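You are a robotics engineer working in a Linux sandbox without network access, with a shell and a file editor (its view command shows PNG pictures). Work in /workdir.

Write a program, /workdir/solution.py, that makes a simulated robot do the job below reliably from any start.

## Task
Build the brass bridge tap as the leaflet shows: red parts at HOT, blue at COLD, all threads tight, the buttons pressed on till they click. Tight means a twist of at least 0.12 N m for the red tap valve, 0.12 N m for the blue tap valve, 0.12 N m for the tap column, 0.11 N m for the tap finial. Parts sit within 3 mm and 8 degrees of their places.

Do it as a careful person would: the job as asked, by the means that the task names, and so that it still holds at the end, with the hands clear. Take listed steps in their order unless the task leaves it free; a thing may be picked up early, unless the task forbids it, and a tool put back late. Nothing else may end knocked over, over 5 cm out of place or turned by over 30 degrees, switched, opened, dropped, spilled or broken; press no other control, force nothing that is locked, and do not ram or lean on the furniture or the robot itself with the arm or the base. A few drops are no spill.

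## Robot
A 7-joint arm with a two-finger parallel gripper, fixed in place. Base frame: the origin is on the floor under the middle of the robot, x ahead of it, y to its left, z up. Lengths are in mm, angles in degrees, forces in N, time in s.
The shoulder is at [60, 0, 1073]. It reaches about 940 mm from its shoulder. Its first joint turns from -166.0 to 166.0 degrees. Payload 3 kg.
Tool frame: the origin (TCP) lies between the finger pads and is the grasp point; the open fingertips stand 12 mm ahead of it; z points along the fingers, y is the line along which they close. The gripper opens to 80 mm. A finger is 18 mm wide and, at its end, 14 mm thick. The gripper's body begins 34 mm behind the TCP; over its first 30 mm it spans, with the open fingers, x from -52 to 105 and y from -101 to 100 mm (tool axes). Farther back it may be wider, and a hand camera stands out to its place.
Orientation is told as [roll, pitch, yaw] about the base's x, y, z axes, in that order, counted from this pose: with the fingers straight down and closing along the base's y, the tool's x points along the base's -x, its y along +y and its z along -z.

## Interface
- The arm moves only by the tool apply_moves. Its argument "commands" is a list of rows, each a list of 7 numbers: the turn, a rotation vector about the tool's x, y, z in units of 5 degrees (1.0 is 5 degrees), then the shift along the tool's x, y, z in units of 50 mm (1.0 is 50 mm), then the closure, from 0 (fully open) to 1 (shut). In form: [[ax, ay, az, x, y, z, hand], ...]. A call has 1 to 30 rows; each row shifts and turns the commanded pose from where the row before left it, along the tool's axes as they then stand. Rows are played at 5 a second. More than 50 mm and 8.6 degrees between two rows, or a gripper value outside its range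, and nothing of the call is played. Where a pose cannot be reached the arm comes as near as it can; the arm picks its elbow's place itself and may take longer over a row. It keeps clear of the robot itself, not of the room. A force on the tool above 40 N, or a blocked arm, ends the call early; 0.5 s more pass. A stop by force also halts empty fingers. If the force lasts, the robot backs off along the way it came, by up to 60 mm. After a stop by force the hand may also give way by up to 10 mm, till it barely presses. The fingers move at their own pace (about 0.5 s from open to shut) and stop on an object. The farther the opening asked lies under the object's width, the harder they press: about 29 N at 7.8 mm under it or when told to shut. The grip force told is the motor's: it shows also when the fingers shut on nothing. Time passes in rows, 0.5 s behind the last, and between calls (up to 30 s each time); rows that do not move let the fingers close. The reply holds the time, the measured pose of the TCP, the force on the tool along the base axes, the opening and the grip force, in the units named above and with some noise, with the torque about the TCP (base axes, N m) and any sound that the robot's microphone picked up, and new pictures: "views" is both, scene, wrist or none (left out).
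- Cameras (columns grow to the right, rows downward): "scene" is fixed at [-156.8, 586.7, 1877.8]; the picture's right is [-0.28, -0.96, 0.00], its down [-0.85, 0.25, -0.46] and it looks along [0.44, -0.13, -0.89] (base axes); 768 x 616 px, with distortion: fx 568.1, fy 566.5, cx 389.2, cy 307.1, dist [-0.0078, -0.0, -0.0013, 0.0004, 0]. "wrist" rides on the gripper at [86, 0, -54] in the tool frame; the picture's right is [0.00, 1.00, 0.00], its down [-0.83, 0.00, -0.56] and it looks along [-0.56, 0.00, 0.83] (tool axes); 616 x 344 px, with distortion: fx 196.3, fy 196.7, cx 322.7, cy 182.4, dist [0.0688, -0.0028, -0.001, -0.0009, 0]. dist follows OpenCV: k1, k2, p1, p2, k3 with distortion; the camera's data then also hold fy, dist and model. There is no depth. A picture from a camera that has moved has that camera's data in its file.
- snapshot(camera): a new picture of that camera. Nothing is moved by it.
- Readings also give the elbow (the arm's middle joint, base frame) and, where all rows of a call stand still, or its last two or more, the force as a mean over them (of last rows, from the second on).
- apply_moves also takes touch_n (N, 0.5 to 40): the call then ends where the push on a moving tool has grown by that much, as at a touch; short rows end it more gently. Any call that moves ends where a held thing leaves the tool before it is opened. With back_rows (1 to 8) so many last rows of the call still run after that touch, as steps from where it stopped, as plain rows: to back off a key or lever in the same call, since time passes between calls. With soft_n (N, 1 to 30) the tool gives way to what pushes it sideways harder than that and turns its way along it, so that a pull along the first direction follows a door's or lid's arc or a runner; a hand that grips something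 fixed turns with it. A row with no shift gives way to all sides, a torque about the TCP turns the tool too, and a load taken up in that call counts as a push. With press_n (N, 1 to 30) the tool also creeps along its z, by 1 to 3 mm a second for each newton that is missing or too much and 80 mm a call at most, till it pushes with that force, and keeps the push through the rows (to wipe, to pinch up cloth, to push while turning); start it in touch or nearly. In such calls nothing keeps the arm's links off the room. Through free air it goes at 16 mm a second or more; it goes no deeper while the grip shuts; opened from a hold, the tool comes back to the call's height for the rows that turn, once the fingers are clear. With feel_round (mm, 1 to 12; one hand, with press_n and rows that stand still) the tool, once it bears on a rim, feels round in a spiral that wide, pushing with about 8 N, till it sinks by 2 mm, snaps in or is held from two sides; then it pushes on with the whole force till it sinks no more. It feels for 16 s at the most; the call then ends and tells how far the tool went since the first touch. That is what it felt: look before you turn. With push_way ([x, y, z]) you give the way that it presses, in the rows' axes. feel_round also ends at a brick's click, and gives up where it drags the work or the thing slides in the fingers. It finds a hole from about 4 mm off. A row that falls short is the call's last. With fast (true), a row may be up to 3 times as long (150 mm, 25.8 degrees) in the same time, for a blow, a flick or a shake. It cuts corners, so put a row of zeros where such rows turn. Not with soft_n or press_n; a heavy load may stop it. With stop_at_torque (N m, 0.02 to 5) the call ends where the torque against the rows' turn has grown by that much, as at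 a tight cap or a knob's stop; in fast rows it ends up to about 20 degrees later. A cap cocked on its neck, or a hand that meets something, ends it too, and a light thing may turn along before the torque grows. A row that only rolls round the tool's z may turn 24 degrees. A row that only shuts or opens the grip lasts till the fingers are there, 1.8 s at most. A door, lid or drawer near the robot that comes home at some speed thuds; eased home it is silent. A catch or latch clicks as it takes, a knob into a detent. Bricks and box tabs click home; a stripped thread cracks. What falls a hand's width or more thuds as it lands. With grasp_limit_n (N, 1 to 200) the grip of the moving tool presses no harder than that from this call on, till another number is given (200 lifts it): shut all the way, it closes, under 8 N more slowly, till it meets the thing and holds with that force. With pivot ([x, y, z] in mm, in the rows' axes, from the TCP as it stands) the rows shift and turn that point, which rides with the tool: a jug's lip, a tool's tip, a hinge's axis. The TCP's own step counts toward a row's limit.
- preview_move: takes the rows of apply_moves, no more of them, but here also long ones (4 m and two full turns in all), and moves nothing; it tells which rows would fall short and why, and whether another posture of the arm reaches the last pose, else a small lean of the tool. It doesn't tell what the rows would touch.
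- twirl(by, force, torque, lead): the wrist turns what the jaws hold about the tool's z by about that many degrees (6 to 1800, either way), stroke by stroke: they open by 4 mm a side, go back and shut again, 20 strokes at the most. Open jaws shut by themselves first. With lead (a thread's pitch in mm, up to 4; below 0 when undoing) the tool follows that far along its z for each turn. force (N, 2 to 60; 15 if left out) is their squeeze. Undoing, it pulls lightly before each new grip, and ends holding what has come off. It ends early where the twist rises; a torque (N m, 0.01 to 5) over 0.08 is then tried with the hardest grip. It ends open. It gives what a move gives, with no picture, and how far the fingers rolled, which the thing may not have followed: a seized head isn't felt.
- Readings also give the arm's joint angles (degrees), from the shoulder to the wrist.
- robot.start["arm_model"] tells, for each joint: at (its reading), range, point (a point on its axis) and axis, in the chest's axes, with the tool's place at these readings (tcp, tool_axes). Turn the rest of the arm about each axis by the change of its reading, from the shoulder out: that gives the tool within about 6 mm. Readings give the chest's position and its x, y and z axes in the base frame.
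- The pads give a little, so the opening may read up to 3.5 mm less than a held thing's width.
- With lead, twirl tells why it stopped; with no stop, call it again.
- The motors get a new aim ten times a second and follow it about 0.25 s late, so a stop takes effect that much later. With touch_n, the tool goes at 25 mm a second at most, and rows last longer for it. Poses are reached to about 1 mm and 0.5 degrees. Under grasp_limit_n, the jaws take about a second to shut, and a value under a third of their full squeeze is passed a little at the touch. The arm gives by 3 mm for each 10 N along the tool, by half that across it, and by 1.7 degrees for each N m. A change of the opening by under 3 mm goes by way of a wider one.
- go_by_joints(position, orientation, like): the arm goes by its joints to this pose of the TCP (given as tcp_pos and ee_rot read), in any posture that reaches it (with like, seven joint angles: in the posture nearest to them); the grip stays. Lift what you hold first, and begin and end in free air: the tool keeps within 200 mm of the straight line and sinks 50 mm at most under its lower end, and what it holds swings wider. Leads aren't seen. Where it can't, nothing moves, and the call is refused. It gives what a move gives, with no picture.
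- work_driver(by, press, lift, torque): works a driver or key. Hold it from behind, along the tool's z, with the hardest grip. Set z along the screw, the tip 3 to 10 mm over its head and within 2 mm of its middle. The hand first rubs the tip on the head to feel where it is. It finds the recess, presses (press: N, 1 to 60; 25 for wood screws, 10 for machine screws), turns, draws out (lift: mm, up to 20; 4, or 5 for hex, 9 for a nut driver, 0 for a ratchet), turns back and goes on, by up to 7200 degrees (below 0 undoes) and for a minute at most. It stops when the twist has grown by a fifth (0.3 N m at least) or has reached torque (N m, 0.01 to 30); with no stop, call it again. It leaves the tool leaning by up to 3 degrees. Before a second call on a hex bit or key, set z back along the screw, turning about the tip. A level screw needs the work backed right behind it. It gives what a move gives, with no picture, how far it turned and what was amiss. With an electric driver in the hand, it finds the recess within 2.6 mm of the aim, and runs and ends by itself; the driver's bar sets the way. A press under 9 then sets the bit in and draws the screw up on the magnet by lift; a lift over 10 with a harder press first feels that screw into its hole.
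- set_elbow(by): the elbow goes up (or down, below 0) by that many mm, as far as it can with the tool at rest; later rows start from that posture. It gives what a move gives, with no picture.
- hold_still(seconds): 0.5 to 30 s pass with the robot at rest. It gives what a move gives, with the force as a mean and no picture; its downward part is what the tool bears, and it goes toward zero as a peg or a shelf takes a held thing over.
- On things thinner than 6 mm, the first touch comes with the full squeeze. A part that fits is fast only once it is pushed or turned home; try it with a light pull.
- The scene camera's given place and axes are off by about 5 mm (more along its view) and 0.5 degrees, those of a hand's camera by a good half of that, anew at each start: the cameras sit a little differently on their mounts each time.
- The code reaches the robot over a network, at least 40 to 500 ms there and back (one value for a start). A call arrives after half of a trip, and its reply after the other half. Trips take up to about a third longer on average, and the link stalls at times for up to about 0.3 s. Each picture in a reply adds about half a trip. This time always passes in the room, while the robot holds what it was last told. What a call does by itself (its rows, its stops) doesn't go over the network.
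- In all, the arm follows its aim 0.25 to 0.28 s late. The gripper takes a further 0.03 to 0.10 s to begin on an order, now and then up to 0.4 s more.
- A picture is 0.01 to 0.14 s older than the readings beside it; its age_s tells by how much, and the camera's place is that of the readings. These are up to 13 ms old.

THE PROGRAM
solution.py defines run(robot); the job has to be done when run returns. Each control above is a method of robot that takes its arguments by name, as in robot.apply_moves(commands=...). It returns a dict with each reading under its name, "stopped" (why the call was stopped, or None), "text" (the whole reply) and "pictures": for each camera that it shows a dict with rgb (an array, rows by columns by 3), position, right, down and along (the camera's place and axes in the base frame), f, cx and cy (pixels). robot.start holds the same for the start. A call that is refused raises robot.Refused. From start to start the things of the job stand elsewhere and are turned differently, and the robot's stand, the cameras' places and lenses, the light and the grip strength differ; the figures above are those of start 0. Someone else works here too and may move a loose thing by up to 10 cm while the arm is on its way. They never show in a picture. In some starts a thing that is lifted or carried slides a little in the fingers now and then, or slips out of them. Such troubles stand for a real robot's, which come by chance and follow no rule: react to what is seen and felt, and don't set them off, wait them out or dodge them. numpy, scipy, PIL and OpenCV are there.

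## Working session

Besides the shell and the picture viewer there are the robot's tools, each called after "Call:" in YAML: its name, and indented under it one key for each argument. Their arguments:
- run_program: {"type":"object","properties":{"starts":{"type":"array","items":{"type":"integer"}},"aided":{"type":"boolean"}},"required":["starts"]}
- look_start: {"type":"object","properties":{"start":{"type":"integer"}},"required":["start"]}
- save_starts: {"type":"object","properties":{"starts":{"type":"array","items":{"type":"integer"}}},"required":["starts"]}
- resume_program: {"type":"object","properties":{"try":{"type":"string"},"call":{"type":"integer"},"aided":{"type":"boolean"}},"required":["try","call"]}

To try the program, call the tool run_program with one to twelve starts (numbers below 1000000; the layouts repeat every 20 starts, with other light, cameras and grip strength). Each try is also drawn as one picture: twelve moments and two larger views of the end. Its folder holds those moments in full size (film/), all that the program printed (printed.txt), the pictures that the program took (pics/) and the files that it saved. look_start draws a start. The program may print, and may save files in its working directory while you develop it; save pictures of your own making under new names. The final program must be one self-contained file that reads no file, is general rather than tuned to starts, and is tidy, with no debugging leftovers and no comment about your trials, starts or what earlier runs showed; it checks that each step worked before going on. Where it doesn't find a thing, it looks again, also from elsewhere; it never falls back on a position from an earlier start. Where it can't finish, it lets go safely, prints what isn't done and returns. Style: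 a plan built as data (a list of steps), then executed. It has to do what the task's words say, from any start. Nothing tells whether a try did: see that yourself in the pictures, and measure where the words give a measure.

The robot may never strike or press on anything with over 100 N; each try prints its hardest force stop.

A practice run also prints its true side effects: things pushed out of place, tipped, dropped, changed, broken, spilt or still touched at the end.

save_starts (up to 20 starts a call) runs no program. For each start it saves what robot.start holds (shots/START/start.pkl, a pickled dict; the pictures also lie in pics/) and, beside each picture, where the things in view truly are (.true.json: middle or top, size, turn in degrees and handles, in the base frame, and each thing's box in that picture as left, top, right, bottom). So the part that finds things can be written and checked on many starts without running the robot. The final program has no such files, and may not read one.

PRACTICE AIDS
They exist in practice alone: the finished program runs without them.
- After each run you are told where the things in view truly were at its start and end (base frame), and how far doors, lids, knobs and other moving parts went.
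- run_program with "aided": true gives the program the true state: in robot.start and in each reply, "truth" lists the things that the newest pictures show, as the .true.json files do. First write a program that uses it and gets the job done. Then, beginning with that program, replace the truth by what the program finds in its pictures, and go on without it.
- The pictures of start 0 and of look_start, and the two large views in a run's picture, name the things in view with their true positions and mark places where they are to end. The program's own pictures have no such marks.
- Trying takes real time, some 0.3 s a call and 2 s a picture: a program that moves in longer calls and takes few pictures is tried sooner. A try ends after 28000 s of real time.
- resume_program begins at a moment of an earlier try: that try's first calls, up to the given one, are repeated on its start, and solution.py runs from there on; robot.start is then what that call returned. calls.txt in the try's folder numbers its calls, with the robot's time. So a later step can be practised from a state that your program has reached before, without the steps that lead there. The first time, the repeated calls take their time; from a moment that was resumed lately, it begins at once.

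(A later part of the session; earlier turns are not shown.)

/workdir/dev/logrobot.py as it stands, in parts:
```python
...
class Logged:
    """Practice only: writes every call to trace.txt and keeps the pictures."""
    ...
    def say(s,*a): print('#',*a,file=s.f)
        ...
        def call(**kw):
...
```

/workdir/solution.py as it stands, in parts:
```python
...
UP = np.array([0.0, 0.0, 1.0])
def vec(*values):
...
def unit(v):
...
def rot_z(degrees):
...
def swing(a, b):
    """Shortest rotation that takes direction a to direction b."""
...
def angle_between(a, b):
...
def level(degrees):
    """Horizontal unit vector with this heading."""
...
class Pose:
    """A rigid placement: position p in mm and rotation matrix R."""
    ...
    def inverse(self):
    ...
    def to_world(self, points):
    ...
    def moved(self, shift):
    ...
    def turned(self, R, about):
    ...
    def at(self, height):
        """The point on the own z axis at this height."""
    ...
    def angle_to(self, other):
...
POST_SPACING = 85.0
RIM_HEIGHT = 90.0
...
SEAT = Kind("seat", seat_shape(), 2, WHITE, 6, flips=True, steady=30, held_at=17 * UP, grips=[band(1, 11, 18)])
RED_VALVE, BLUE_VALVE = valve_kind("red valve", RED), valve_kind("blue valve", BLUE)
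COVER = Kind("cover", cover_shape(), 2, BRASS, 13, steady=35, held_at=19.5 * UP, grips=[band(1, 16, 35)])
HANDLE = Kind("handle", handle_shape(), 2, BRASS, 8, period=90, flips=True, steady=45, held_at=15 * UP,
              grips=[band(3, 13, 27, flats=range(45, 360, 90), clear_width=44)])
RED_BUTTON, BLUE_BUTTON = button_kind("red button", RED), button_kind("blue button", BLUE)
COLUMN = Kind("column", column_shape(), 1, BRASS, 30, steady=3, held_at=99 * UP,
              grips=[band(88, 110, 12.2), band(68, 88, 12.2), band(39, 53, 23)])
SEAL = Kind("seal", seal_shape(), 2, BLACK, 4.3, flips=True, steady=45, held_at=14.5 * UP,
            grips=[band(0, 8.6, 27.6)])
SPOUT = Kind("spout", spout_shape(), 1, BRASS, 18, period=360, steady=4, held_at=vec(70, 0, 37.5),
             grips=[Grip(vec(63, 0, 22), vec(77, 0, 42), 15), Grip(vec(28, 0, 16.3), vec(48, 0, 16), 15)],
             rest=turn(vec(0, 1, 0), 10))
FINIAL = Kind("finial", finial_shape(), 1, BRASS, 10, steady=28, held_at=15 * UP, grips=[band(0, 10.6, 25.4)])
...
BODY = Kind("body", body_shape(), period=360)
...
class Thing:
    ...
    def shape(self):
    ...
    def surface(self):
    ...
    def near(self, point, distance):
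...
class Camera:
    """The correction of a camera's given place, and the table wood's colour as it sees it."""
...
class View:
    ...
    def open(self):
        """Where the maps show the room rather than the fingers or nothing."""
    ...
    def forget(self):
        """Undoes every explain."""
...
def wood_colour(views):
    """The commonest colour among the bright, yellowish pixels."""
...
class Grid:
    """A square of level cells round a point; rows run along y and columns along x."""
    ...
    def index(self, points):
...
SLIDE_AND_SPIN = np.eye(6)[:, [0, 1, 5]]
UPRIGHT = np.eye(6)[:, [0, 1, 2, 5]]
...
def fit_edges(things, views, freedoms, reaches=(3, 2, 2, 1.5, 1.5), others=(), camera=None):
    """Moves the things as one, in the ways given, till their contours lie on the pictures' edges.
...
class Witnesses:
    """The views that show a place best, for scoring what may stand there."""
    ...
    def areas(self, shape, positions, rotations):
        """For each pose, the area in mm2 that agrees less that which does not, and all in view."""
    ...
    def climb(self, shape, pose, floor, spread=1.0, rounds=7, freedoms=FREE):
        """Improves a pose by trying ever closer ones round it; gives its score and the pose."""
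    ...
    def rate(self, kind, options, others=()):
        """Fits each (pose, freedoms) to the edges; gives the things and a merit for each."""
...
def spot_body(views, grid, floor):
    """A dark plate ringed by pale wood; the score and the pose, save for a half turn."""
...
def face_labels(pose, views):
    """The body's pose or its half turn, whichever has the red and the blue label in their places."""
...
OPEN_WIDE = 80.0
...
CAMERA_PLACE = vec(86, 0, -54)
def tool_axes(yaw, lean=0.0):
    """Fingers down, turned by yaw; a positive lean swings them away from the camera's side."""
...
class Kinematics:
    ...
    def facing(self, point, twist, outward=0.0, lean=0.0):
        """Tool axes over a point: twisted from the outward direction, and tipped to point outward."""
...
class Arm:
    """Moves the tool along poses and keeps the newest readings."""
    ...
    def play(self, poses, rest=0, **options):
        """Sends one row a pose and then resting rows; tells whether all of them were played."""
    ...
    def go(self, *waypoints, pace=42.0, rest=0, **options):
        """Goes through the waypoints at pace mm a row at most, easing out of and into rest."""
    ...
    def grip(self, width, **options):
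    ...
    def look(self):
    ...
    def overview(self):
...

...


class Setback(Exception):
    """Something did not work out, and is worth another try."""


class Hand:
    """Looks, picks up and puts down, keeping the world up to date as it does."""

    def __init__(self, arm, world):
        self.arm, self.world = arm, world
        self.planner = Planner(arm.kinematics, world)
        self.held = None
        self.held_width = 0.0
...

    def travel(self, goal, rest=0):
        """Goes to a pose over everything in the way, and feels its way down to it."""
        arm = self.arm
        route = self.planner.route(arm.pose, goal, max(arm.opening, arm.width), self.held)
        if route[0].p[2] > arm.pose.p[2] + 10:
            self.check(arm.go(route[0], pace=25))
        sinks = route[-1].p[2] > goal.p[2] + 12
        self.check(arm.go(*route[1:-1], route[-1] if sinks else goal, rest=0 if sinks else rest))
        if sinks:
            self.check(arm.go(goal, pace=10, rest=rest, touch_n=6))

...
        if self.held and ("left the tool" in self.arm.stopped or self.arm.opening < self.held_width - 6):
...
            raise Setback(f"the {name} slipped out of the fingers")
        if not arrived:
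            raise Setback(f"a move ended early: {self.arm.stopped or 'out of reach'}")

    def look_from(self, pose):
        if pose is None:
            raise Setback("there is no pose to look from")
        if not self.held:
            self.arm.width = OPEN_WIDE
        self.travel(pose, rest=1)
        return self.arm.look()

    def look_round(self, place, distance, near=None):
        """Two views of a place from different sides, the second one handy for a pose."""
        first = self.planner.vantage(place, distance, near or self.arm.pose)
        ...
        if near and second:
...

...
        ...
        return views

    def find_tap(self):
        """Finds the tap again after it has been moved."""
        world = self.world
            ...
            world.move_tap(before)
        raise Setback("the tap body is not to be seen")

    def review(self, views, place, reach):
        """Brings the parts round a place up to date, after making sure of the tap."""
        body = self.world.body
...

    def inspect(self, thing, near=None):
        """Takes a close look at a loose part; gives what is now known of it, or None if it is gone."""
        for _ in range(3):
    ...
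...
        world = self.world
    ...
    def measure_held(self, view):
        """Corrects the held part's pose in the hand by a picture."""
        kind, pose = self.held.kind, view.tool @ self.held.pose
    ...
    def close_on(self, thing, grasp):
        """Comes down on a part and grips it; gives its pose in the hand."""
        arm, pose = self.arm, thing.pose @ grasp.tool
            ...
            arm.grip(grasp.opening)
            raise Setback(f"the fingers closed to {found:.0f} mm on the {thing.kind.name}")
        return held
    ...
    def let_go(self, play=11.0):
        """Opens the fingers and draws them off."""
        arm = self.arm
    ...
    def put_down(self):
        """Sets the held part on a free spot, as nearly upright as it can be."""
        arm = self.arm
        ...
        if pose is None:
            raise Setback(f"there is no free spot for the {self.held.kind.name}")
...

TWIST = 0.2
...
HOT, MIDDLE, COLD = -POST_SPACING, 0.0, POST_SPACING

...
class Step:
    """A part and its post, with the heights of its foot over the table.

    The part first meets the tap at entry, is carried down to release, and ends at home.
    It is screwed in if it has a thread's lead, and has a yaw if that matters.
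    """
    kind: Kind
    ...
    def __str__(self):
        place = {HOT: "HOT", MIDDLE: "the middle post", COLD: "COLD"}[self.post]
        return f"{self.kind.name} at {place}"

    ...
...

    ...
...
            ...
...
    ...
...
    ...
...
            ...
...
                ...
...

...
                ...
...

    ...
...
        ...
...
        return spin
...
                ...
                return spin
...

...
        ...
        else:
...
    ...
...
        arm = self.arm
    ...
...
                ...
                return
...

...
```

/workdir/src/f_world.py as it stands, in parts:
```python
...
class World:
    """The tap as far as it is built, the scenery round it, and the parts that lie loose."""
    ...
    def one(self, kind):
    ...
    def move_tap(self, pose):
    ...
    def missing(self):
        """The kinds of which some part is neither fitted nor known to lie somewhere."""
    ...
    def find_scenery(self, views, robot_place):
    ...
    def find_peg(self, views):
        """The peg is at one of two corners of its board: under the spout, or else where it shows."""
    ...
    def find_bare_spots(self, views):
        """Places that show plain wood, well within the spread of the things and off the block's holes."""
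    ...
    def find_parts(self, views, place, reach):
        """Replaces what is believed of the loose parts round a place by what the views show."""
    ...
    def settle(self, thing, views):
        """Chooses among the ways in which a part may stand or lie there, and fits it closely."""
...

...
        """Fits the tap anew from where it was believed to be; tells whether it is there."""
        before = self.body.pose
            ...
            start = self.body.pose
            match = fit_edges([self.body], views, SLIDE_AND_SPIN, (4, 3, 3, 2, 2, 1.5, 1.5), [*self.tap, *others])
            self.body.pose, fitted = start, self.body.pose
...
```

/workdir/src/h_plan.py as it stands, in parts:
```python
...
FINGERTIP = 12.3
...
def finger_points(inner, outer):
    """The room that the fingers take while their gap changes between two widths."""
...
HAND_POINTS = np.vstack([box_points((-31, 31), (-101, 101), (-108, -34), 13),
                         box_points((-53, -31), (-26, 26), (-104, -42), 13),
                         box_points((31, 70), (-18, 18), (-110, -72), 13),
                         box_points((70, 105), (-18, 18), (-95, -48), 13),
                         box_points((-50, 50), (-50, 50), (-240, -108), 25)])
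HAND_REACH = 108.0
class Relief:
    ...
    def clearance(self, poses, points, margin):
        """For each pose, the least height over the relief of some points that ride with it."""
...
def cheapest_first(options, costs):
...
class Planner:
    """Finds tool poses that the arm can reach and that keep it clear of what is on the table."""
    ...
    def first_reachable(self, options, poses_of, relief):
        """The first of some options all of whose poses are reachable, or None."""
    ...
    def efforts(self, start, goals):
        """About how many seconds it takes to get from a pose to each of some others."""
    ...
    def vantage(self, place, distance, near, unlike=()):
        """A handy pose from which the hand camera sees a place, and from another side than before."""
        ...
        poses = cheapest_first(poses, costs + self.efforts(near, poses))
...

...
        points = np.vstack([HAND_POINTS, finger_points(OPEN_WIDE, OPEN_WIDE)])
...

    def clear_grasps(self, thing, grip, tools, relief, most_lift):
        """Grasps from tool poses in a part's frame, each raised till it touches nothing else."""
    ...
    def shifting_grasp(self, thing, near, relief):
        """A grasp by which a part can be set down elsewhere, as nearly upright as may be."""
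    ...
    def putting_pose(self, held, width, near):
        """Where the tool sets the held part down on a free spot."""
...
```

```bash
cd /workdir; rm -f src/i_job.py
cat > src/i_hand.py <<'E'
# ---------------------------------------------------------------- looking, picking and putting down

class Setback(Exception):
    """Something did not work out, and is worth another try."""


class Hand:
    """Looks, picks up and puts down, keeping the world up to date as it does."""

    def __init__(self, arm, world):
        self.arm, self.world = arm, world
        self.planner = Planner(arm.kinematics, world)
        self.held = None
        self.held_width = 0.0
        self.lost_at = None

    def travel(self, goal, rest=0):
        """Goes to a pose over everything in the way, and feels its way down to it."""
        arm = self.arm
        route = self.planner.route(arm.pose, goal, max(arm.opening, arm.width), self.held)
        if route[0].p[2] > arm.pose.p[2] + 10:
            self.check(arm.go(route[0], pace=25))
        sinks = route[-1].p[2] > goal.p[2] + 12
        self.check(arm.go(*route[1:-1], route[-1] if sinks else goal, rest=0 if sinks else rest))
        if sinks:
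            self.check(arm.go(goal, pace=10, rest=rest, touch_n=6))

    def check(self, arrived=True):
        if self.held and ("left the tool" in self.arm.stopped or self.arm.opening < self.held_width - 6):
            name, self.held, self.lost_at = self.held.kind.name, None, self.arm.pose.p
            raise Setback(f"the {name} slipped out of the fingers")
        if not arrived:
            raise Setback(f"a move ended early: {self.arm.stopped or 'out of reach'}")

    def look_from(self, pose):
        if pose is None:
            raise Setback("there is no pose to look from")
        if not self.held:
            self.arm.width = OPEN_WIDE
        self.travel(pose, rest=1)
        return self.arm.look()

    def look_round(self, place, distance, near=None):
        """Two views of a place from different sides, the second one handy for a pose."""
        first = self.planner.vantage(place, distance, near or self.arm.pose)
        second = first and self.planner.vantage(place, distance, first, unlike=[first])
        if near and second:
            first, second = second, first
        return [self.look_from(first), self.look_from(second)]

    def sweep(self, arcs=SWEEP):
        """Pictures from high over the table, along arcs round the robot's stand."""
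        kinematics, views = self.arm.kinematics, []
        middle = vec(*kinematics.shoulder[:2], self.world.floor + SWEEP_HEIGHT)
        for radius, twist, outward, bearings in arcs:
            eyes = [middle + radius * level(kinematics.bearing(self.world.body.pose.p) + b) for b in bearings]
            axes = [kinematics.facing(eye, twist, outward) for eye in eyes]
            poses = [Pose(eye - R @ CAMERA_PLACE, R) for eye, R in zip(eyes, axes)]
            to_first, to_last = self.planner.efforts(self.arm.pose, [poses[0], poses[-1]])
            views += [self.look_from(pose) for pose in (poses if to_first < to_last else poses[::-1])]
        return views

    def find_tap(self):
        """Finds the tap again after it has been moved."""
        world = self.world
        for distance in (260, 340):
            views = self.look_round(world.body.pose.at(60), distance)
            if world.track_tap(views):
                return
            before = world.body.pose
            world.move_tap(face_labels(spot_body(views, Grid(before.p, 280, 4.0), world.floor)[1], views))
            if world.track_tap(views):
                return
            world.move_tap(before)
        raise Setback("the tap body is not to be seen")

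    def review(self, views, place, reach):
        """Brings the parts round a place up to date, after making sure of the tap."""
        body = self.world.body
        net, whole = Witnesses(views, body.centre, spread=80).areas(body.shape, [body.pose.p], [body.pose.R])
        if whole[0] > 9000 and net[0] < 0.3 * whole[0]:
            self.find_tap()
        self.world.find_parts(views, place, reach)

    def inspect(self, thing, near=None):
        """Takes a close look at a loose part; gives what is now known of it, or None if it is gone."""
        for _ in range(3):
            place = thing.centre
            distance = 135 + 1.3 * thing.shape.radius
            self.review(self.look_round(place, distance, near), place, 50 + thing.shape.radius)
            alike = [other for other in self.world.loose if other.kind is thing.kind and other.near(place, 130)]
            if not alike:
                self.lost_at = place
                return None
            thing = min(alike, key=lambda other: np.linalg.norm(other.centre - place))
            if np.linalg.norm(thing.centre - place) < 30:
                break
        return thing

    def search(self, kind):
        """Looks for a part: round the place where one was lost, then all over the table."""
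        world = self.world
        if self.lost_at is not None:
            place, self.lost_at = vec(*self.lost_at[:2], world.floor + 10), None
            self.review(self.look_round(place, 270), place, 170)
        for arcs in (SWEEP, WIDER_SWEEP):
            if not any(thing.kind is kind for thing in world.loose):
                self.review(self.sweep(arcs), world.body.pose.p, TABLE_REACH)

    def measure_held(self, view):
        """Corrects the held part's pose in the hand by a picture."""
        kind, pose = self.held.kind, view.tool @ self.held.pose
        x, y, z = view.tool.R.T
        sliding = np.column_stack([np.r_[x, 0, 0, 0], np.r_[z, 0, 0, 0]])
        rocking = np.column_stack([sliding, np.r_[0, 0, 0, y]])
        witnesses = Witnesses([view], pose.to_world(kind.shape.centre))
        options = [(pose, sliding), (pose, rocking)] + [
            (witnesses.climb(kind.shape, pose, -np.inf, freedoms=freedoms)[1], freedoms)
            for freedoms in (sliding, rocking)]
        things, merits = witnesses.rate(kind, options)
        self.held.pose = view.tool.inverse() @ things[np.argmax(merits + (0.12, 0.04, 0.06, 0))].pose

    def close_on(self, thing, grasp):
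        """Comes down on a part and grips it; gives its pose in the hand."""
        arm, pose = self.arm, thing.pose @ grasp.tool
        way_in = unit(pose.axis - UP)
        arm.width = grasp.opening
        self.travel(pose.moved(-way_in * 30))
        self.check(arm.go(pose.moved(-way_in * 8), pace=8, touch_n=4) and arm.go(pose, pace=4, touch_n=4))
        arm.settle(pose, within=0.8, tries=1)
        planned = grasp.tool.inverse()
        held = planned.moved(((arm.pose.inverse() @ thing.pose).p - planned.p) * (1, 0, 1))
        arm.grip(0)
        if not -4.5 < arm.opening - grasp.width < 3.5:
            found = arm.opening
            arm.grip(grasp.opening)
            raise Setback(f"the fingers closed to {found:.0f} mm on the {thing.kind.name}")
        return held

    def pick(self, thing, grasp):
        self.held = Thing(thing.kind, self.close_on(thing, grasp))
        self.held_width = self.arm.opening
        self.world.loose.remove(thing)
        self.check(self.arm.go(self.arm.pose.moved(45 * UP), pace=12))

    def let_go(self, play=11.0):
        """Opens the fingers and draws them off."""
        arm = self.arm
        self.held = None
        arm.grip(min(arm.opening + play, OPEN_WIDE))
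        arm.go(arm.pose.moved(unit(UP - arm.pose.axis) * 28), pace=10)

    def put_down(self):
        """Sets the held part on a free spot, as nearly upright as it can be."""
        arm = self.arm
        self.measure_held(arm.look())
        pose = self.planner.putting_pose(self.held, self.held_width, arm.pose)
        if pose is None:
            raise Setback(f"there is no free spot for the {self.held.kind.name}")
        self.travel(pose.moved(18 * UP))
        arm.go(pose.moved(-1.5 * UP), pace=2.5, touch_n=2.5)
        self.check()
        self.world.loose.append(Thing(self.held.kind, arm.pose @ self.held.pose))
        self.let_go()
E
python - <<'E'
import re
p='/workdir/src/i_hand.py'; s=open(p).read()
s=s.replace('''
class Setback''','''
TABLE_REACH = 650.0
SWEEP_HEIGHT = 360.0
# Arcs to look from: radius, the wrist's twist, its outward tip, and bearings from the tap's.
SWEEP = [(470, 0, -18, (-50, -25, 0, 25, 50)), (660, 175, 25, (-39, -13, 13, 39))]
WIDER_SWEEP = [(600, 175, 30, (-52, -26, 0, 26, 52)), (430, 0, -35, (-62, -37, -12, 12, 37, 62))]


class Setback''',1)
open(p,'w').write(s)
E
cat > src/j_survey.py <<'E'
# ---------------------------------------------------------------- the first look round

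USUAL_TABLE_HEIGHT = 900.0


def spot_tap(arm):
    """The body's rough place from the fixed camera, with the arm drawn aside if it hides it."""
    kinematics = arm.kinematics
    grid = Grid(kinematics.shoulder, 900, 5.0)
    sightings = []
    for bearing in (0, 45, -45):
        sightings.append(spot_body([arm.overview()], grid, USUAL_TABLE_HEIGHT))
        if sightings[-1][0] > 0.22:
            break
        aside = kinematics.shoulder + 330 * level(bearing) + 200 * UP
        arm.go(Pose(aside, kinematics.facing(aside, 0)))
    return Thing(BODY, max(sightings, key=lambda sighting: sighting[0])[1])


def locate_tap(world, views):
    """The body's pose to a few mm, from the sweep's pictures."""
    body = world.body
    grid = Grid(body.pose.p, 300, 4.0)
    sightings = [spot_body(views, grid, world.floor + rise) for rise in range(-60, 61, 20)]
    pose = face_labels(max(sightings, key=lambda sighting: sighting[0])[1], views)
    body.pose = Witnesses(views, pose.at(60), most=7).climb(BODY.shape, pose, -np.inf, 1.6, 9, UPRIGHT)[1]
    fit_edges([body], views, SLIDE_AND_SPIN, (5, 4, 3, 3))


def feel_height(hand):
    """Sets the body's height by touching the middle post with the shut fingers."""
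    arm, body = hand.arm, hand.world.body
    poses = [Pose(body.pose.at(RIM_HEIGHT + FINGERTIP + 28), tool_axes(body.pose.yaw + side)) for side in (-90, 90)]
    poses = cheapest_first(poses, hand.planner.efforts(arm.pose, poses))
    above = hand.planner.first_reachable(poses, lambda pose: [pose], hand.planner.relief()) or poses[0]
    arm.width = 0.0
    hand.travel(above)
    if arm.go(above.moved(-45 * UP), pace=3, touch_n=3):
        raise Setback("the tap body was not under the fingers")
    arm.play([], rest=6, press_n=3)
    body.pose = Pose((*body.pose.p[:2], arm.pose.p[2] - FINGERTIP - RIM_HEIGHT), body.pose.R)
    arm.go(above, pace=15)


def circle_tap(hand):
    """Close pictures of the body from four sides."""
    kinematics, planner = hand.arm.kinematics, hand.planner
    place, relief = hand.world.body.pose.at(RIM_HEIGHT), planner.relief()
    poses = []
    for twist in (170, 90, 0, -80):
        axes = [kinematics.facing(place, twist, outward) for outward in (0, 10, 20, 30)]
        options = [Pose(place - R @ (CAMERA_PLACE + distance * unit(vec(-0.4, 0, 0.9))), R)
                   for distance in (195, 230, 270) for R in axes]
        options = [pose for pose in planner.in_free_air(options, relief) if pose.p[2] > place[2] + 75]
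        poses.append(planner.first_reachable(options, lambda pose: [pose], relief))
    return [hand.look_from(pose) for pose in poses if pose]


def calibrate(world, camera, far_views, near_views):
    """Fits the body and the camera's mount together; tells how well they then match the pictures."""
    fit_edges([world.body], far_views, SLIDE_AND_SPIN, (5, 4, 3, 3))
    fit_edges([world.body], far_views, SLIDE_AND_SPIN, (4, 3, 3), camera=camera)
    reaches = [6, 5, 4, 4] + [3] * 6 + [2] * 6 + [1.5] * 4
    return fit_edges([world.body], far_views + near_views, SLIDE_AND_SPIN, reaches, camera=camera)


def survey(arm):
    """Finds the tap, trues up the hand camera on it and maps the table; gives the hand for that world."""
    arm.camera = Camera()
    world = World(spot_tap(arm))
    hand = Hand(arm, world)
    arm.go(arm.pose.moved(max(world.floor + 285 - arm.pose.p[2], 0) * UP))
    views = hand.sweep()
    arm.camera.wood = wood_colour(views)
    locate_tap(world, views)
    world.find_scenery(views, arm.kinematics.shoulder)
    close_views = circle_tap(hand)
    fit_edges([world.body], close_views, SLIDE_AND_SPIN, (6, 4, 3))
    feel_height(hand)
    for view in views:
        view.forget()
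    world.usual_match = calibrate(world, arm.camera, views, close_views)
    if world.usual_match < 0.2:
        raise Setback("the pictures of the tap body do not agree")
    views += close_views
    world.find_scenery(views, arm.kinematics.shoulder)
    world.find_parts(views, world.body.pose.p, TABLE_REACH)
    world.find_peg(views)
    world.find_bare_spots(views)
    return hand
E
cat > src/k_job.py <<'E'
# ---------------------------------------------------------------- the job

TWIST = 0.2
HOT, MIDDLE, COLD = -POST_SPACING, 0.0, POST_SPACING


@dataclass(eq=False)
class Step:
    """A part and its post, with the heights of its foot over the table.

    The part first meets the tap at entry, is carried down to release, and ends at home.
    It is screwed in if it has a thread's lead, and has a yaw if that matters.
    """
    kind: Kind
    post: float
    entry: float
    release: float
    home: float
    lead: float = 0.0
    yaw: float = None
    clicks: bool = False

    def __str__(self):
        place = {HOT: "HOT", MIDDLE: "the middle post", COLD: "COLD"}[self.post]
        return f"{self.kind.name} at {place}"

    @property
    def spins(self):
        """The turns about the post with which the part is right."""
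        return np.arange(0, 360, 15 if self.yaw is None else self.kind.period)

    def pose(self, body, height, spin=0.0):
        return body.pose @ Pose((self.post, 0, height), rot_z((self.yaw or 0) + spin))


PLAN = [
    Step(SEAT, HOT, 90, 86, 68),
    Step(SEAT, COLD, 90, 86, 68),
    Step(RED_VALVE, HOT, 90, 88, 82.3, lead=2.0),
    Step(BLUE_VALVE, COLD, 90, 88, 82.3, lead=2.0),
    Step(COVER, HOT, 140, 90, 90),
    Step(COVER, COLD, 140, 90, 90),
    Step(HANDLE, HOT, 140, 117, 117, yaw=0),
    Step(HANDLE, COLD, 140, 117, 117, yaw=0),
    Step(RED_BUTTON, HOT, 140, 133, 133, clicks=True),
    Step(BLUE_BUTTON, COLD, 140, 133, 133, clicks=True),
    Step(COLUMN, MIDDLE, 90, 88, 82.3, lead=2.0),
    Step(SEAL, MIDDLE, 210, 168, 145.3),
    Step(SPOUT, MIDDLE, 210, 154, 154, yaw=-90),
    Step(SEAL, MIDDLE, 210, 190.4, 190.4),
    Step(FINIAL, MIDDLE, 210, 208, 200, lead=1.0),
]


class Builder:
    """Carries out the steps of a plan one by one."""

    def __init__(self, hand, plan):
        self.hand, self.arm, self.world, self.planner = hand, hand.arm, hand.world, hand.planner
        self.plan = plan
        self.placed = {}

    def carry_out(self, step):
        for attempt in range(7, -1, -1):
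            try:
                if self.hand.held:
                    self.hand.put_down()
                if step not in self.placed:
                    self.make_room(step)
                    self.fetch(step)
                    self.insert(step)
                self.finish(step)
                return
            except Setback as setback:
                print(f"{step}: {setback}")
                if not attempt:
                    raise

    # Getting hold of a part

    def make_room(self, step):
        """Moves the loose parts that are in the hand's way at the post, or that this step would shut in."""
        world, planner = self.world, self.planner
        fitted = Thing(step.kind, step.pose(world.body, step.home))
        palm = step.pose(world.body, step.home).to_world(step.kind.held_at) + 28 * UP
        for _ in range(5):
            tall = [thing for thing in world.loose if thing.kind is not step.kind and np.any(
                (thing.surface[:, 2] > palm[2]) & (np.linalg.norm((thing.surface - palm)[:, :2], axis=1) < HAND_REACH + 10))]
            later = planner.relief(without=world.loose, extra=[fitted])
            shut_in = [thing for thing in world.loose if thing.kind is not step.kind and thing.near(palm, 260)
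                       and not planner.fitting_grasp(thing, self.arm.pose, later)
                       and planner.fitting_grasp(thing, self.arm.pose, planner.relief(without=world.loose))]
            if not tall + shut_in:
                return
            self.shift((tall + shut_in)[0])

    def fitting_grasp(self, step, thing):
        places = [step.pose(self.world.body, height) for height in (step.entry + 22, step.release)]
        return self.planner.fitting_grasp(thing, self.arm.pose, self.planner.relief([thing]),
                                          places if len(step.spins) == 1 else ())

    def fetch(self, step):
        """Takes a part in the grasp for fitting it, first setting it down better if need be."""
        hand = self.hand
        for attempt in range(6):
            if not any(thing.kind is step.kind for thing in self.world.loose):
                hand.search(step.kind)
            options = [(thing, self.fitting_grasp(step, thing)) for thing in self.world.loose if thing.kind is step.kind]
            if not options:
                raise Setback(f"no {step.kind.name} is to be seen")
            thing, grasp = min(options, key=lambda option: option[1].cost if option[1] else 100)
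            thing = hand.inspect(thing, grasp and thing.pose @ grasp.tool)
            if thing:
                grasp = self.fitting_grasp(step, thing)
                if grasp:
                    return hand.pick(thing, grasp)
                self.shift(thing, inspected=True)
        raise Setback(f"the {step.kind.name} cannot be got hold of")

    def shift(self, thing, inspected=False, depth=0):
        """Sets a part down upright on a free spot, or else a neighbour that keeps the hand from it."""
        hand, planner = self.hand, self.planner
        thing = thing if inspected else hand.inspect(thing)
        if thing is None:
            return

        def grasp_without(*things):
            relief = planner.relief([thing, *things])
            return (planner.fitting_grasp(thing, self.arm.pose, relief)
                    or planner.shifting_grasp(thing, self.arm.pose, relief))
        grasp = grasp_without()
        if grasp:
            hand.pick(thing, grasp)
            return hand.put_down()
        neighbours = [other for other in self.world.loose if other is not thing and other.near(thing.centre, 110)]
        neighbours.sort(key=lambda other: cKDTree(other.surface).query(thing.centre)[0])
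        for count, neighbour in enumerate(neighbours[:3] if depth < 2 else [], 1):
            if grasp_without(*neighbours[:count]):
                return self.shift(neighbour, depth=depth + 1)
        raise Setback(f"there is no way to grasp the {thing.kind.name}")

    # Bringing it onto its post

    def tool_for(self, step, height, spin):
        return step.pose(self.world.body, height, spin) @ self.hand.held.pose.inverse()

    def foot_height(self):
        return (self.arm.pose @ self.hand.held.pose).p[2] - self.world.floor

    def choose_spin(self, step):
        """The held part's turn on its post that suits the arm and keeps the hand clear."""
        planner, relief = self.planner, self.planner.relief()
        lowest = [self.tool_for(step, step.release, spin) for spin in step.spins]
        spins = step.spins[relief.clearance(lowest, HAND_POINTS[HAND_POINTS[:, 0] ** 2 + HAND_POINTS[:, 1] ** 2 > 900], 5) > 2]
        costs = planner.efforts(self.arm.pose, [self.tool_for(step, step.entry, spin) for spin in spins])

        def poses(spin):
            return [self.tool_for(step, step.entry + 22, spin), self.tool_for(step, step.release, spin),
                    self.tool_for(step, step.release, spin - FIRST_STROKE * bool(step.lead)),
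                    self.tool_for(step, step.release, spin - FIRST_STROKE * bool(step.lead) / 2)]
        spin = planner.first_reachable(cheapest_first(spins, costs), poses, relief)
        if spin is None:
            raise Setback("the arm cannot bring the part to its post like this")
        return spin

    def aim(self, step):
        """Holds the part just over its post, by a fresh look at both; gives its spin."""
        hand, arm = self.hand, self.arm
        for _ in range(4):
            spin = self.choose_spin(step)
            hover = self.tool_for(step, step.entry + 22, spin)
            hand.travel(hover, rest=1)
            view = arm.look()
            hand.measure_held(view)
            if not self.world.track_tap([view], [Thing(step.kind, arm.pose @ hand.held.pose)]):
                hand.find_tap()
                continue
            better = self.tool_for(step, step.entry + 22, spin)
            if np.linalg.norm(better.p - hover.p) < 6 and better.angle_to(hover) < 6:
                over = self.tool_for(step, step.entry + 4, spin)
                hand.check(arm.go(over, pace=6, touch_n=4))
                arm.settle(over)
                return spin
        raise Setback("the part cannot be lined up with its post")

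    def insert(self, step):
        """Lowers the held part to where it is let go or screwed in."""
        hand, arm = self.hand, self.arm
        deep_enough = step.entry - 0.7 if step.lead else step.release + 2
        for attempt in range(3):
            spin = self.aim(step)
            arm.go(self.tool_for(step, step.release - 1.5, spin), pace=2 if step.lead else 3,
                   touch_n=4 if step.lead else 10)
            hand.check()
            if self.foot_height() > deep_enough and (attempt or self.foot_height() < step.entry - 6):
                arm.play([], rest=10, press_n=5, feel_round=3)
                hand.check()
            if self.foot_height() < deep_enough:
                break
            hand.check(arm.go(arm.pose.moved((step.entry + 8 - self.foot_height()) * UP), pace=4))
        else:
            raise Setback(f"the {step.kind.name} does not go onto its post")
        if step.lead:
            self.start_thread(step)
        self.placed[step] = Thing(step.kind, step.pose(self.world.body, step.home))
        self.world.tap.append(self.placed[step])
        hand.held = None
        arm.grip(arm.opening + 9)

    def start_thread(self, step):
        """The first stroke, about the part's own axis, however it sits in the fingers."""
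        arm = self.arm
        axis = (arm.pose @ self.hand.held.pose).p
        angles = np.linspace(0, FIRST_STROKE, 21)[1:]
        arm.play([arm.pose.turned(rot_z(-angle), axis).moved(-step.lead * angle / 360 * UP) for angle in angles], press_n=3)
        self.hand.check()

    # Finishing and checking

    def finish(self, step):
        if step.lead:
            self.tighten(step)
        self.arm.go(self.arm.pose.moved(max(step.entry + 30 + self.world.floor - self.arm.pose.p[2], 30) * UP), pace=14, rest=1)
        self.arm.look()

    def tighten(self, step):
        arm = self.arm
        centred = Pose((*step.pose(self.world.body, 0).p[:2], arm.pose.p[2]), swing(arm.pose.axis, -UP) @ arm.pose.R)
        arm.go(centred, pace=5)
        arm.settle(centred)
        for _ in range(5):
            arm.call("twirl", by=1800, force=15, torque=TWIST, lead=step.lead)
            arm.width = arm.opening
            if "twist" in arm.stopped:
                return
        raise Setback(f"the {step.kind.name} does not get tight")


def run(robot):
    arm = Arm(robot)
    builder = Builder(survey(arm), PLAN)
    for step in PLAN:
        builder.carry_out(step)
E
python - <<'E'
p='/workdir/src/k_job.py'; s=open(p).read()
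s=s.replace("TWIST = 0.2\n","TWIST = 0.2\nFIRST_STROKE = 140.0\n"); open(p,'w').write(s)
p='/workdir/src/h_plan.py'; s=open(p).read()
s=s.replace('''        points = np.vstack([HAND_POINTS, finger_points(OPEN_WIDE, OPEN_WIDE)])
        poses = list(itertools.compress(poses, relief.clearance(poses, points, 13) > 18))
        return self.first_reachable(poses, lambda pose: [pose], relief)
''','''        return self.first_reachable(self.in_free_air(poses, relief), lambda pose: [pose], relief)

    def in_free_air(self, poses, relief):
        points = np.vstack([HAND_POINTS, finger_points(OPEN_WIDE, OPEN_WIDE)])
        return list(itertools.compress(poses, relief.clearance(poses, points, 13) > 18))
''')
open(p,'w').write(s)
p='/workdir/src/f_world.py'; s=open(p).read()
s=s.replace('''    def track_tap(self, views):
''','''    def track_tap(self, views, others=()):
''').replace("(4, 3, 3, 2, 2, 1.5, 1.5), self.tap)","(4, 3, 3, 2, 2, 1.5, 1.5), [*self.tap, *others])")
open(p,'w').write(s)
E
cat > dev/hooks.py <<'E'


# ================= practice hooks
import sys, time, pickle, json, traceback
sys.path.insert(0, '/workdir/dev')
from logrobot import Logged
_plain_run = run
NAMES = {'bridge tap body': BODY, 'valve seat': SEAT, 'valve cover': COVER, 'cross handle': HANDLE, 'spout seal': SEAL, 'swan spout': SPOUT,
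         'red tap valve': RED_VALVE, 'blue tap valve': BLUE_VALVE, 'red tap button': RED_BUTTON, 'blue tap button': BLUE_BUTTON,
         'tap column': COLUMN, 'tap finial': FINIAL}
_S = {}
def _fmt(x): return np.array2string(np.round(np.asarray(x, float), 1), separator=',', suppress_small=True).replace(' ', '')
def _vs_truth(t):
    c = [u for u in (_S['r'].seen or []) if NAMES.get(u['name']) is t.kind]
    s = f"{t.kind.name} c={_fmt(t.centre)} tilt={t.pose.tilt:.0f}"
    if c:
        u = min(c, key=lambda u: np.linalg.norm(t.centre - u['centre'])); s += f" err={_fmt(t.centre - u['centre'])} truetilt={u['tilt']}"
    return s
def _state():
    h = _S.get('hand')
    if not h: return None
    w = h.world; d = lambda ts: [(t.kind.name, t.pose.p, t.pose.R) for t in ts]
    return dict(n=_S['r'].n, tap=d(w.tap), scenery=d(w.scenery), loose=d(w.loose), held=d([h.held] if h.held else []), usual=w.usual_match,
                mount=(h.arm.camera.mount.p, h.arm.camera.mount.R), wood=h.arm.camera.wood, width=h.arm.width, held_width=h.held_width)
def _hook(owner, name, after=None, before=None):
    old = owner[name] if isinstance(owner, dict) else getattr(owner, name)
    def new(*a, **k):
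        if before: _S['r'].say(f'> {name}', before(*a, **k))
        t0 = time.process_time(); out = old(*a, **k)
        if after: _S['r'].say(f'< {name}', after(out, *a, **k), f'cpu={time.process_time() - t0:.1f}')
        return out
    owner.__setitem__(name, new) if isinstance(owner, dict) else setattr(owner, name, new)
def _held(h): return f"held p={_fmt(h.held.pose.p)} tilt={_fmt(Rotation.from_matrix(swing(-UP, h.held.pose.axis)).as_rotvec(degrees=True))}"
_old_init = Hand.__init__
def _init(s, *a): _old_init(s, *a); _S['hand'] = s
Hand.__init__ = _init
_old_look = Arm.look
def _look(s):
    f = sys._getframe(1); names = []
    while f and len(names) < 4:
        if f.f_code.co_name not in ('new', 'look_from', 'look_round', '<listcomp>'): names.append(f.f_code.co_name)
        f = f.f_back
    _S['r'].tag = dict(by=names, step=_S.get('step'), state=_state()); return _old_look(s)
Arm.look = _look
def _begin(s, step):
    _S['step'] = PLAN.index(step); return f"======== {_S['step']} {step} t={s.arm.reply['time']} cpu={time.process_time():.0f}"
_hook(Builder, 'carry_out', before=_begin)
_hook(globals(), 'locate_tap', lambda o, w, v: _vs_truth(w.body))
_hook(globals(), 'feel_height', lambda o, h: h.world.floor)
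_hook(globals(), 'calibrate', lambda o, w, c, *a: f"{o:.2f} {_vs_truth(w.body)} mount={_fmt(c.mount.p)}")
def _surveyed(h, arm):
    pickle.dump(h.world.bare_spots, open('bare.pkl', 'wb'))
    return f"missing={[k.name for k in h.world.missing()]} spots={len(h.world.bare_spots)}"
_hook(globals(), 'survey', _surveyed)
_hook(Hand, 'inspect', lambda o, *a, **k: o and _vs_truth(o))
_hook(Hand, 'search', before=lambda s, k: k.name)
_hook(Hand, 'find_tap', before=lambda s: '')
_hook(Hand, 'pick', lambda o, s, t, g: f"{_held(s)} w={s.held_width}", lambda s, t, g: f"{t.kind.name} cost={g.cost:.1f} open={g.opening} lean={angle_between((t.pose @ g.tool).axis, -UP):.0f}")
_hook(Hand, 'measure_held', lambda o, s, *a, **k: _held(s))
_hook(Hand, 'put_down', lambda o, s: _vs_truth(s.world.loose[-1]), lambda s: '')
_hook(World, 'track_tap', lambda o, s, *a, **k: f"{o} p={_fmt(s.body.pose.p)} yaw={s.body.pose.yaw:.2f}")
_hook(Builder, 'shift', before=lambda s, t, *a, **k: t.kind.name)
_hook(Builder, 'foot_height', lambda o, s: f"{o:.1f}")
for _n in EXTRA_HOOKS: _hook(Builder, _n, lambda o, *a, **k: o)
_print = print
def print(*a): _S['r'].say('PRINT', *a); _print(*a)
def run(robot):
    _S['r'] = r = Logged(robot)
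    pickle.dump(robot.start, open('start.pkl', 'wb'))
    try:
        _plain_run(r)
    except Exception:
        r.say(traceback.format_exc()); _print(traceback.format_exc()[-600:])
    import resource
    r.say('end cpu', time.process_time(), 'MB', resource.getrusage(resource.RUSAGE_SELF).ru_maxrss // 1024)
E
cat > dev/build.py <<'E'
import glob, sys
parts=[open(f).read().strip('\n') for f in sorted(glob.glob('/workdir/src/*.py'))]
s='\n\n\n'.join(parts)+'\n'
if len(sys.argv)>1:
    s+="\nEXTRA_HOOKS=[n for n in ('gauge',) if hasattr(Builder,n)]\n"+open('/workdir/dev/hooks.py').read()
    for extra in sys.argv[2:]: s+='\n'+extra+'\n'
compile(s,'solution.py','exec'); open('/workdir/solution.py','w').write(s); print(len(s.split('\n')),'lines')
E
python dev/build.py dev && python -c "
import time;t=time.time();exec(open('/workdir/solution.py').read());_print(time.time()-t)"
```

```text
2091 lines
2.3864095211029053
```

Call:
run_program:
  starts: [38,29]
  aided: true

```text
start 38: the program ran to its end; ended at 772 s after 332 calls; force stops 0; side effects: bt handle0 is still touched; picture: runs/012_start38/film.png
truly, at the start (base frame, mm): bridge tap body middle [678.0, 108.0, 949.0], turned 94.0 degrees; valve seat middle [533.0, 160.0, 910.0], turned 84.0 degrees; valve cover middle [521.0, -344.0, 917.0], turned -2.0 degrees; cross handle middle [478.0, 65.0, 912.0], turned -123.0 degrees; valve seat middle [685.0, 415.0, 910.0], turned -177.0 degrees; valve cover middle [694.0, -121.0, 917.0], turned -150.0 degrees; cross handle middle [461.0, -233.0, 924.0], turned -18.0 degrees; spout seal middle [454.0, -97.0, 920.0], turned -148.0 degrees; swan spout middle [606.0, -162.0, 948.0], turned 1.0 degrees; spout seal middle [442.0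, -166.0, 920.0], turned 112.0 degrees; red tap valve middle [709.0, 335.0, 933.0], turned -18.0 degrees; red tap button middle [665.0, 342.0, 912.0], turned -12.0 degrees; blue tap valve middle [449.0, 506.0, 933.0], turned -90.0 degrees; blue tap button middle [587.0, 363.0, 930.0], turned 87.0 degrees; tap column middle [522.0, 502.0, 968.0], turned 125.0 degrees; tap finial middle [514.0, 232.0, 921.0], turned -78.0 degrees
truly, at the end (base frame, mm): bridge tap body middle [677.0, 105.0, 949.0], turned 95.0 degrees; valve cover middle [684.0, 21.0, 1007.0], turned -26.0 degrees; cross handle middle [691.0, 1.0, 1110.0], turned -94.0 degrees; valve seat middle [687.0, 64.0, 936.0], turned -109.0 degrees; valve cover middle [671.0, 190.0, 1007.0], turned -100.0 degrees; cross handle middle [684.0, 20.0, 1029.0], turned 4.0 degrees; spout seal middle [454.0, -97.0, 920.0], turned -148.0 degrees; swan spout middle [606.0, -162.0, 948.0], turned 1.0 degrees; spout seal middle [442.0, -166.0, 920.0], turned 112.0 degrees; red tap valve middle [684.0, 20.0, 1015.0], turned -71.0 degrees; red tap button middle [665.0, 342.0, 912.0], turned -12.0 degrees; blue tap valve middle [670.0, 190.0, 1015.0], turned -42.0 degrees; blue tap button middle [587.0, 363.0, 930.0], turned 87.0 degrees; tap column middle [522.0, 502.0, 968.0], turned 125.0 degrees; tap finial middle [514.0, 232.0, 921.0], turned -78.0 degrees; leaflet middle [872.0, 105.0, 1037.0], turned -90.0 degrees
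blue valve at COLD: the blue valve slipped out of the fingers
cover at COLD: the cover does not go onto its post
solution.py:90: RuntimeWarning: overflow encountered in matmul
  return Pose(self.p + self.R @ other.p, self.R @ other.R)
solution.py:96: RuntimeWarning: invalid value encountered in matmul
  return np.asarray(points, float) @ self.R.T + self.p
solution.py:638: RuntimeWarning: invalid value encountered in cast
  cells = np.clip((points[..., :2] - self.origin) / self.cell + 0.5, 0, self.count - 1).astype(np.int32)
ound(world.body.pose.at(60), distance)
  File "solution.py", line 1556, in look_round
    first = self.planner.vantage(place, distance, near or self.arm.pose)
  File "solution.py", line 1399, in vantage
    relief = self.relief()
  File "solution.py", line 1359, in relief
    return Relief(things, self.world.floor, self.world.body.pose.p)
  File "solution.py", line 1267, in __init__
    np.maximum.at(self.heights, self.grid.index(points), points[:, 2])
    ~~~~~~~~~~~~~^^^^^^^^^^^^^^^^^^^^^^^^^^^^^^^^^^^^^^^^^^^^^^^^^^^^^
IndexError: index -2147483648 is out of bounds for axis 0 with size 961

start 29: the program ran to its end; ended at 1085 s after 451 calls; force stops 0; side effects: none; picture: runs/012_start29/film.png
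truly, at the start (base frame, mm): bridge tap body middle [384.0, 531.0, 949.0], turned -42.0 degrees; valve seat middle [309.0, 740.0, 910.0], turned -85.0 degrees; valve cover middle [657.0, 312.0, 929.0], turned -49.0 degrees; cross handle middle [449.0, 319.0, 924.0], turned -41.0 degrees; valve seat middle [151.0, 607.0, 928.0], turned 45.0 degrees; valve cover middle [337.0, 347.0, 917.0], turned -131.0 degrees; cross handle middle [660.0, 165.0, 912.0], turned 40.0 degrees; spout seal middle [676.0, 435.0, 908.0], turned -123.0 degrees; swan spout middle [446.0, 622.0, 929.0], turned -130.0 degrees; spout seal middle [508.0, 370.0, 920.0], turned 1.0 degrees; red tap valve middle [267.0, 501.0, 933.0], turned -45.0 degrees; red tap button middle [113.0, 798.0, 912.0], turned -130.0 degrees; blue tap valve middle [300.0, 413.0, 933.0], turned -128.0 degrees; blue tap button middle [62.0, 680.0, 930.0], turned -108.0 degrees; tap column middle [9.0, 722.0, 968.0], turned 158.0 degrees; tap finial middle [101.0, 562.0, 921.0], turned -179.0 degrees
truly, at the end (base frame, mm): bridge tap body middle [386.0, 529.0, 949.0], turned -42.0 degrees; valve cover middle [323.0, 587.0, 1007.0], turned 54.0 degrees; cross handle middle [449.0, 472.0, 1029.0], turned -42.0 degrees; valve cover middle [449.0, 473.0, 1007.0], turned -145.0 degrees; cross handle middle [323.0, 586.0, 1029.0], turned 138.0 degrees; spout seal middle [676.0, 435.0, 908.0], turned -123.0 degrees; swan spout middle [446.0, 622.0, 929.0], turned -130.0 degrees; spout seal middle [386.0, 529.0, 1054.0], turned 52.0 degrees; red tap button middle [323.0, 586.0, 1045.0], turned 154.0 degrees; blue tap valve middle [449.0, 472.0, 1015.0], turned -117.0 degrees; blue tap button middle [486.0, 426.0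, 915.0], turned -135.0 degrees; tap column middle [386.0, 529.0, 1050.0], turned 60.0 degrees; tap finial middle [101.0, 562.0, 921.0], turned -179.0 degrees; leaflet middle [552.0, 745.0, 1037.0], turned -40.0 degrees; parts board middle [552.0, 304.0, 924.0], turned -45.0 degrees; parts block middle [163.0, 686.0, 913.0], turned -45.0 degrees
spout at the middle post: there is no way to grasp the spout
spout at the middle post: there is no way to grasp the spout
spout at the middle post: there is no way to grasp the spout
spout at the middle post: there is no way to grasp the spout
spout at the middle post: there is no way to grasp the spout
spout at the middle post: there is no way to grasp the spout
spout at the middle post: there is no way to grasp the spout
spout at the middle post: there is no way to grasp the spout
 time.process_time(); out = old(*a, **k)
                                    ~~~^^^^^^^^^
  File "solution.py", line 1840, in carry_out
    self.fetch(step)
    ~~~~~~~~~~^^^^^^
  File "solution.py", line 1887, in fetch
    self.shift(thing, inspected=True)
    ~~~~~~~~~~^^^^^^^^^^^^^^^^^^^^^^^
  File "solution.py", line 2044, in new
    t0 = time.process_time(); out = old(*a, **k)
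                                    ~~~^^^^^^^^^
  File "solution.py", line 1910, in shift
    raise Setback(f"there is no way to grasp the {thing.kind.name}")
<run_path>.Setback: there is no way to grasp the spout
```

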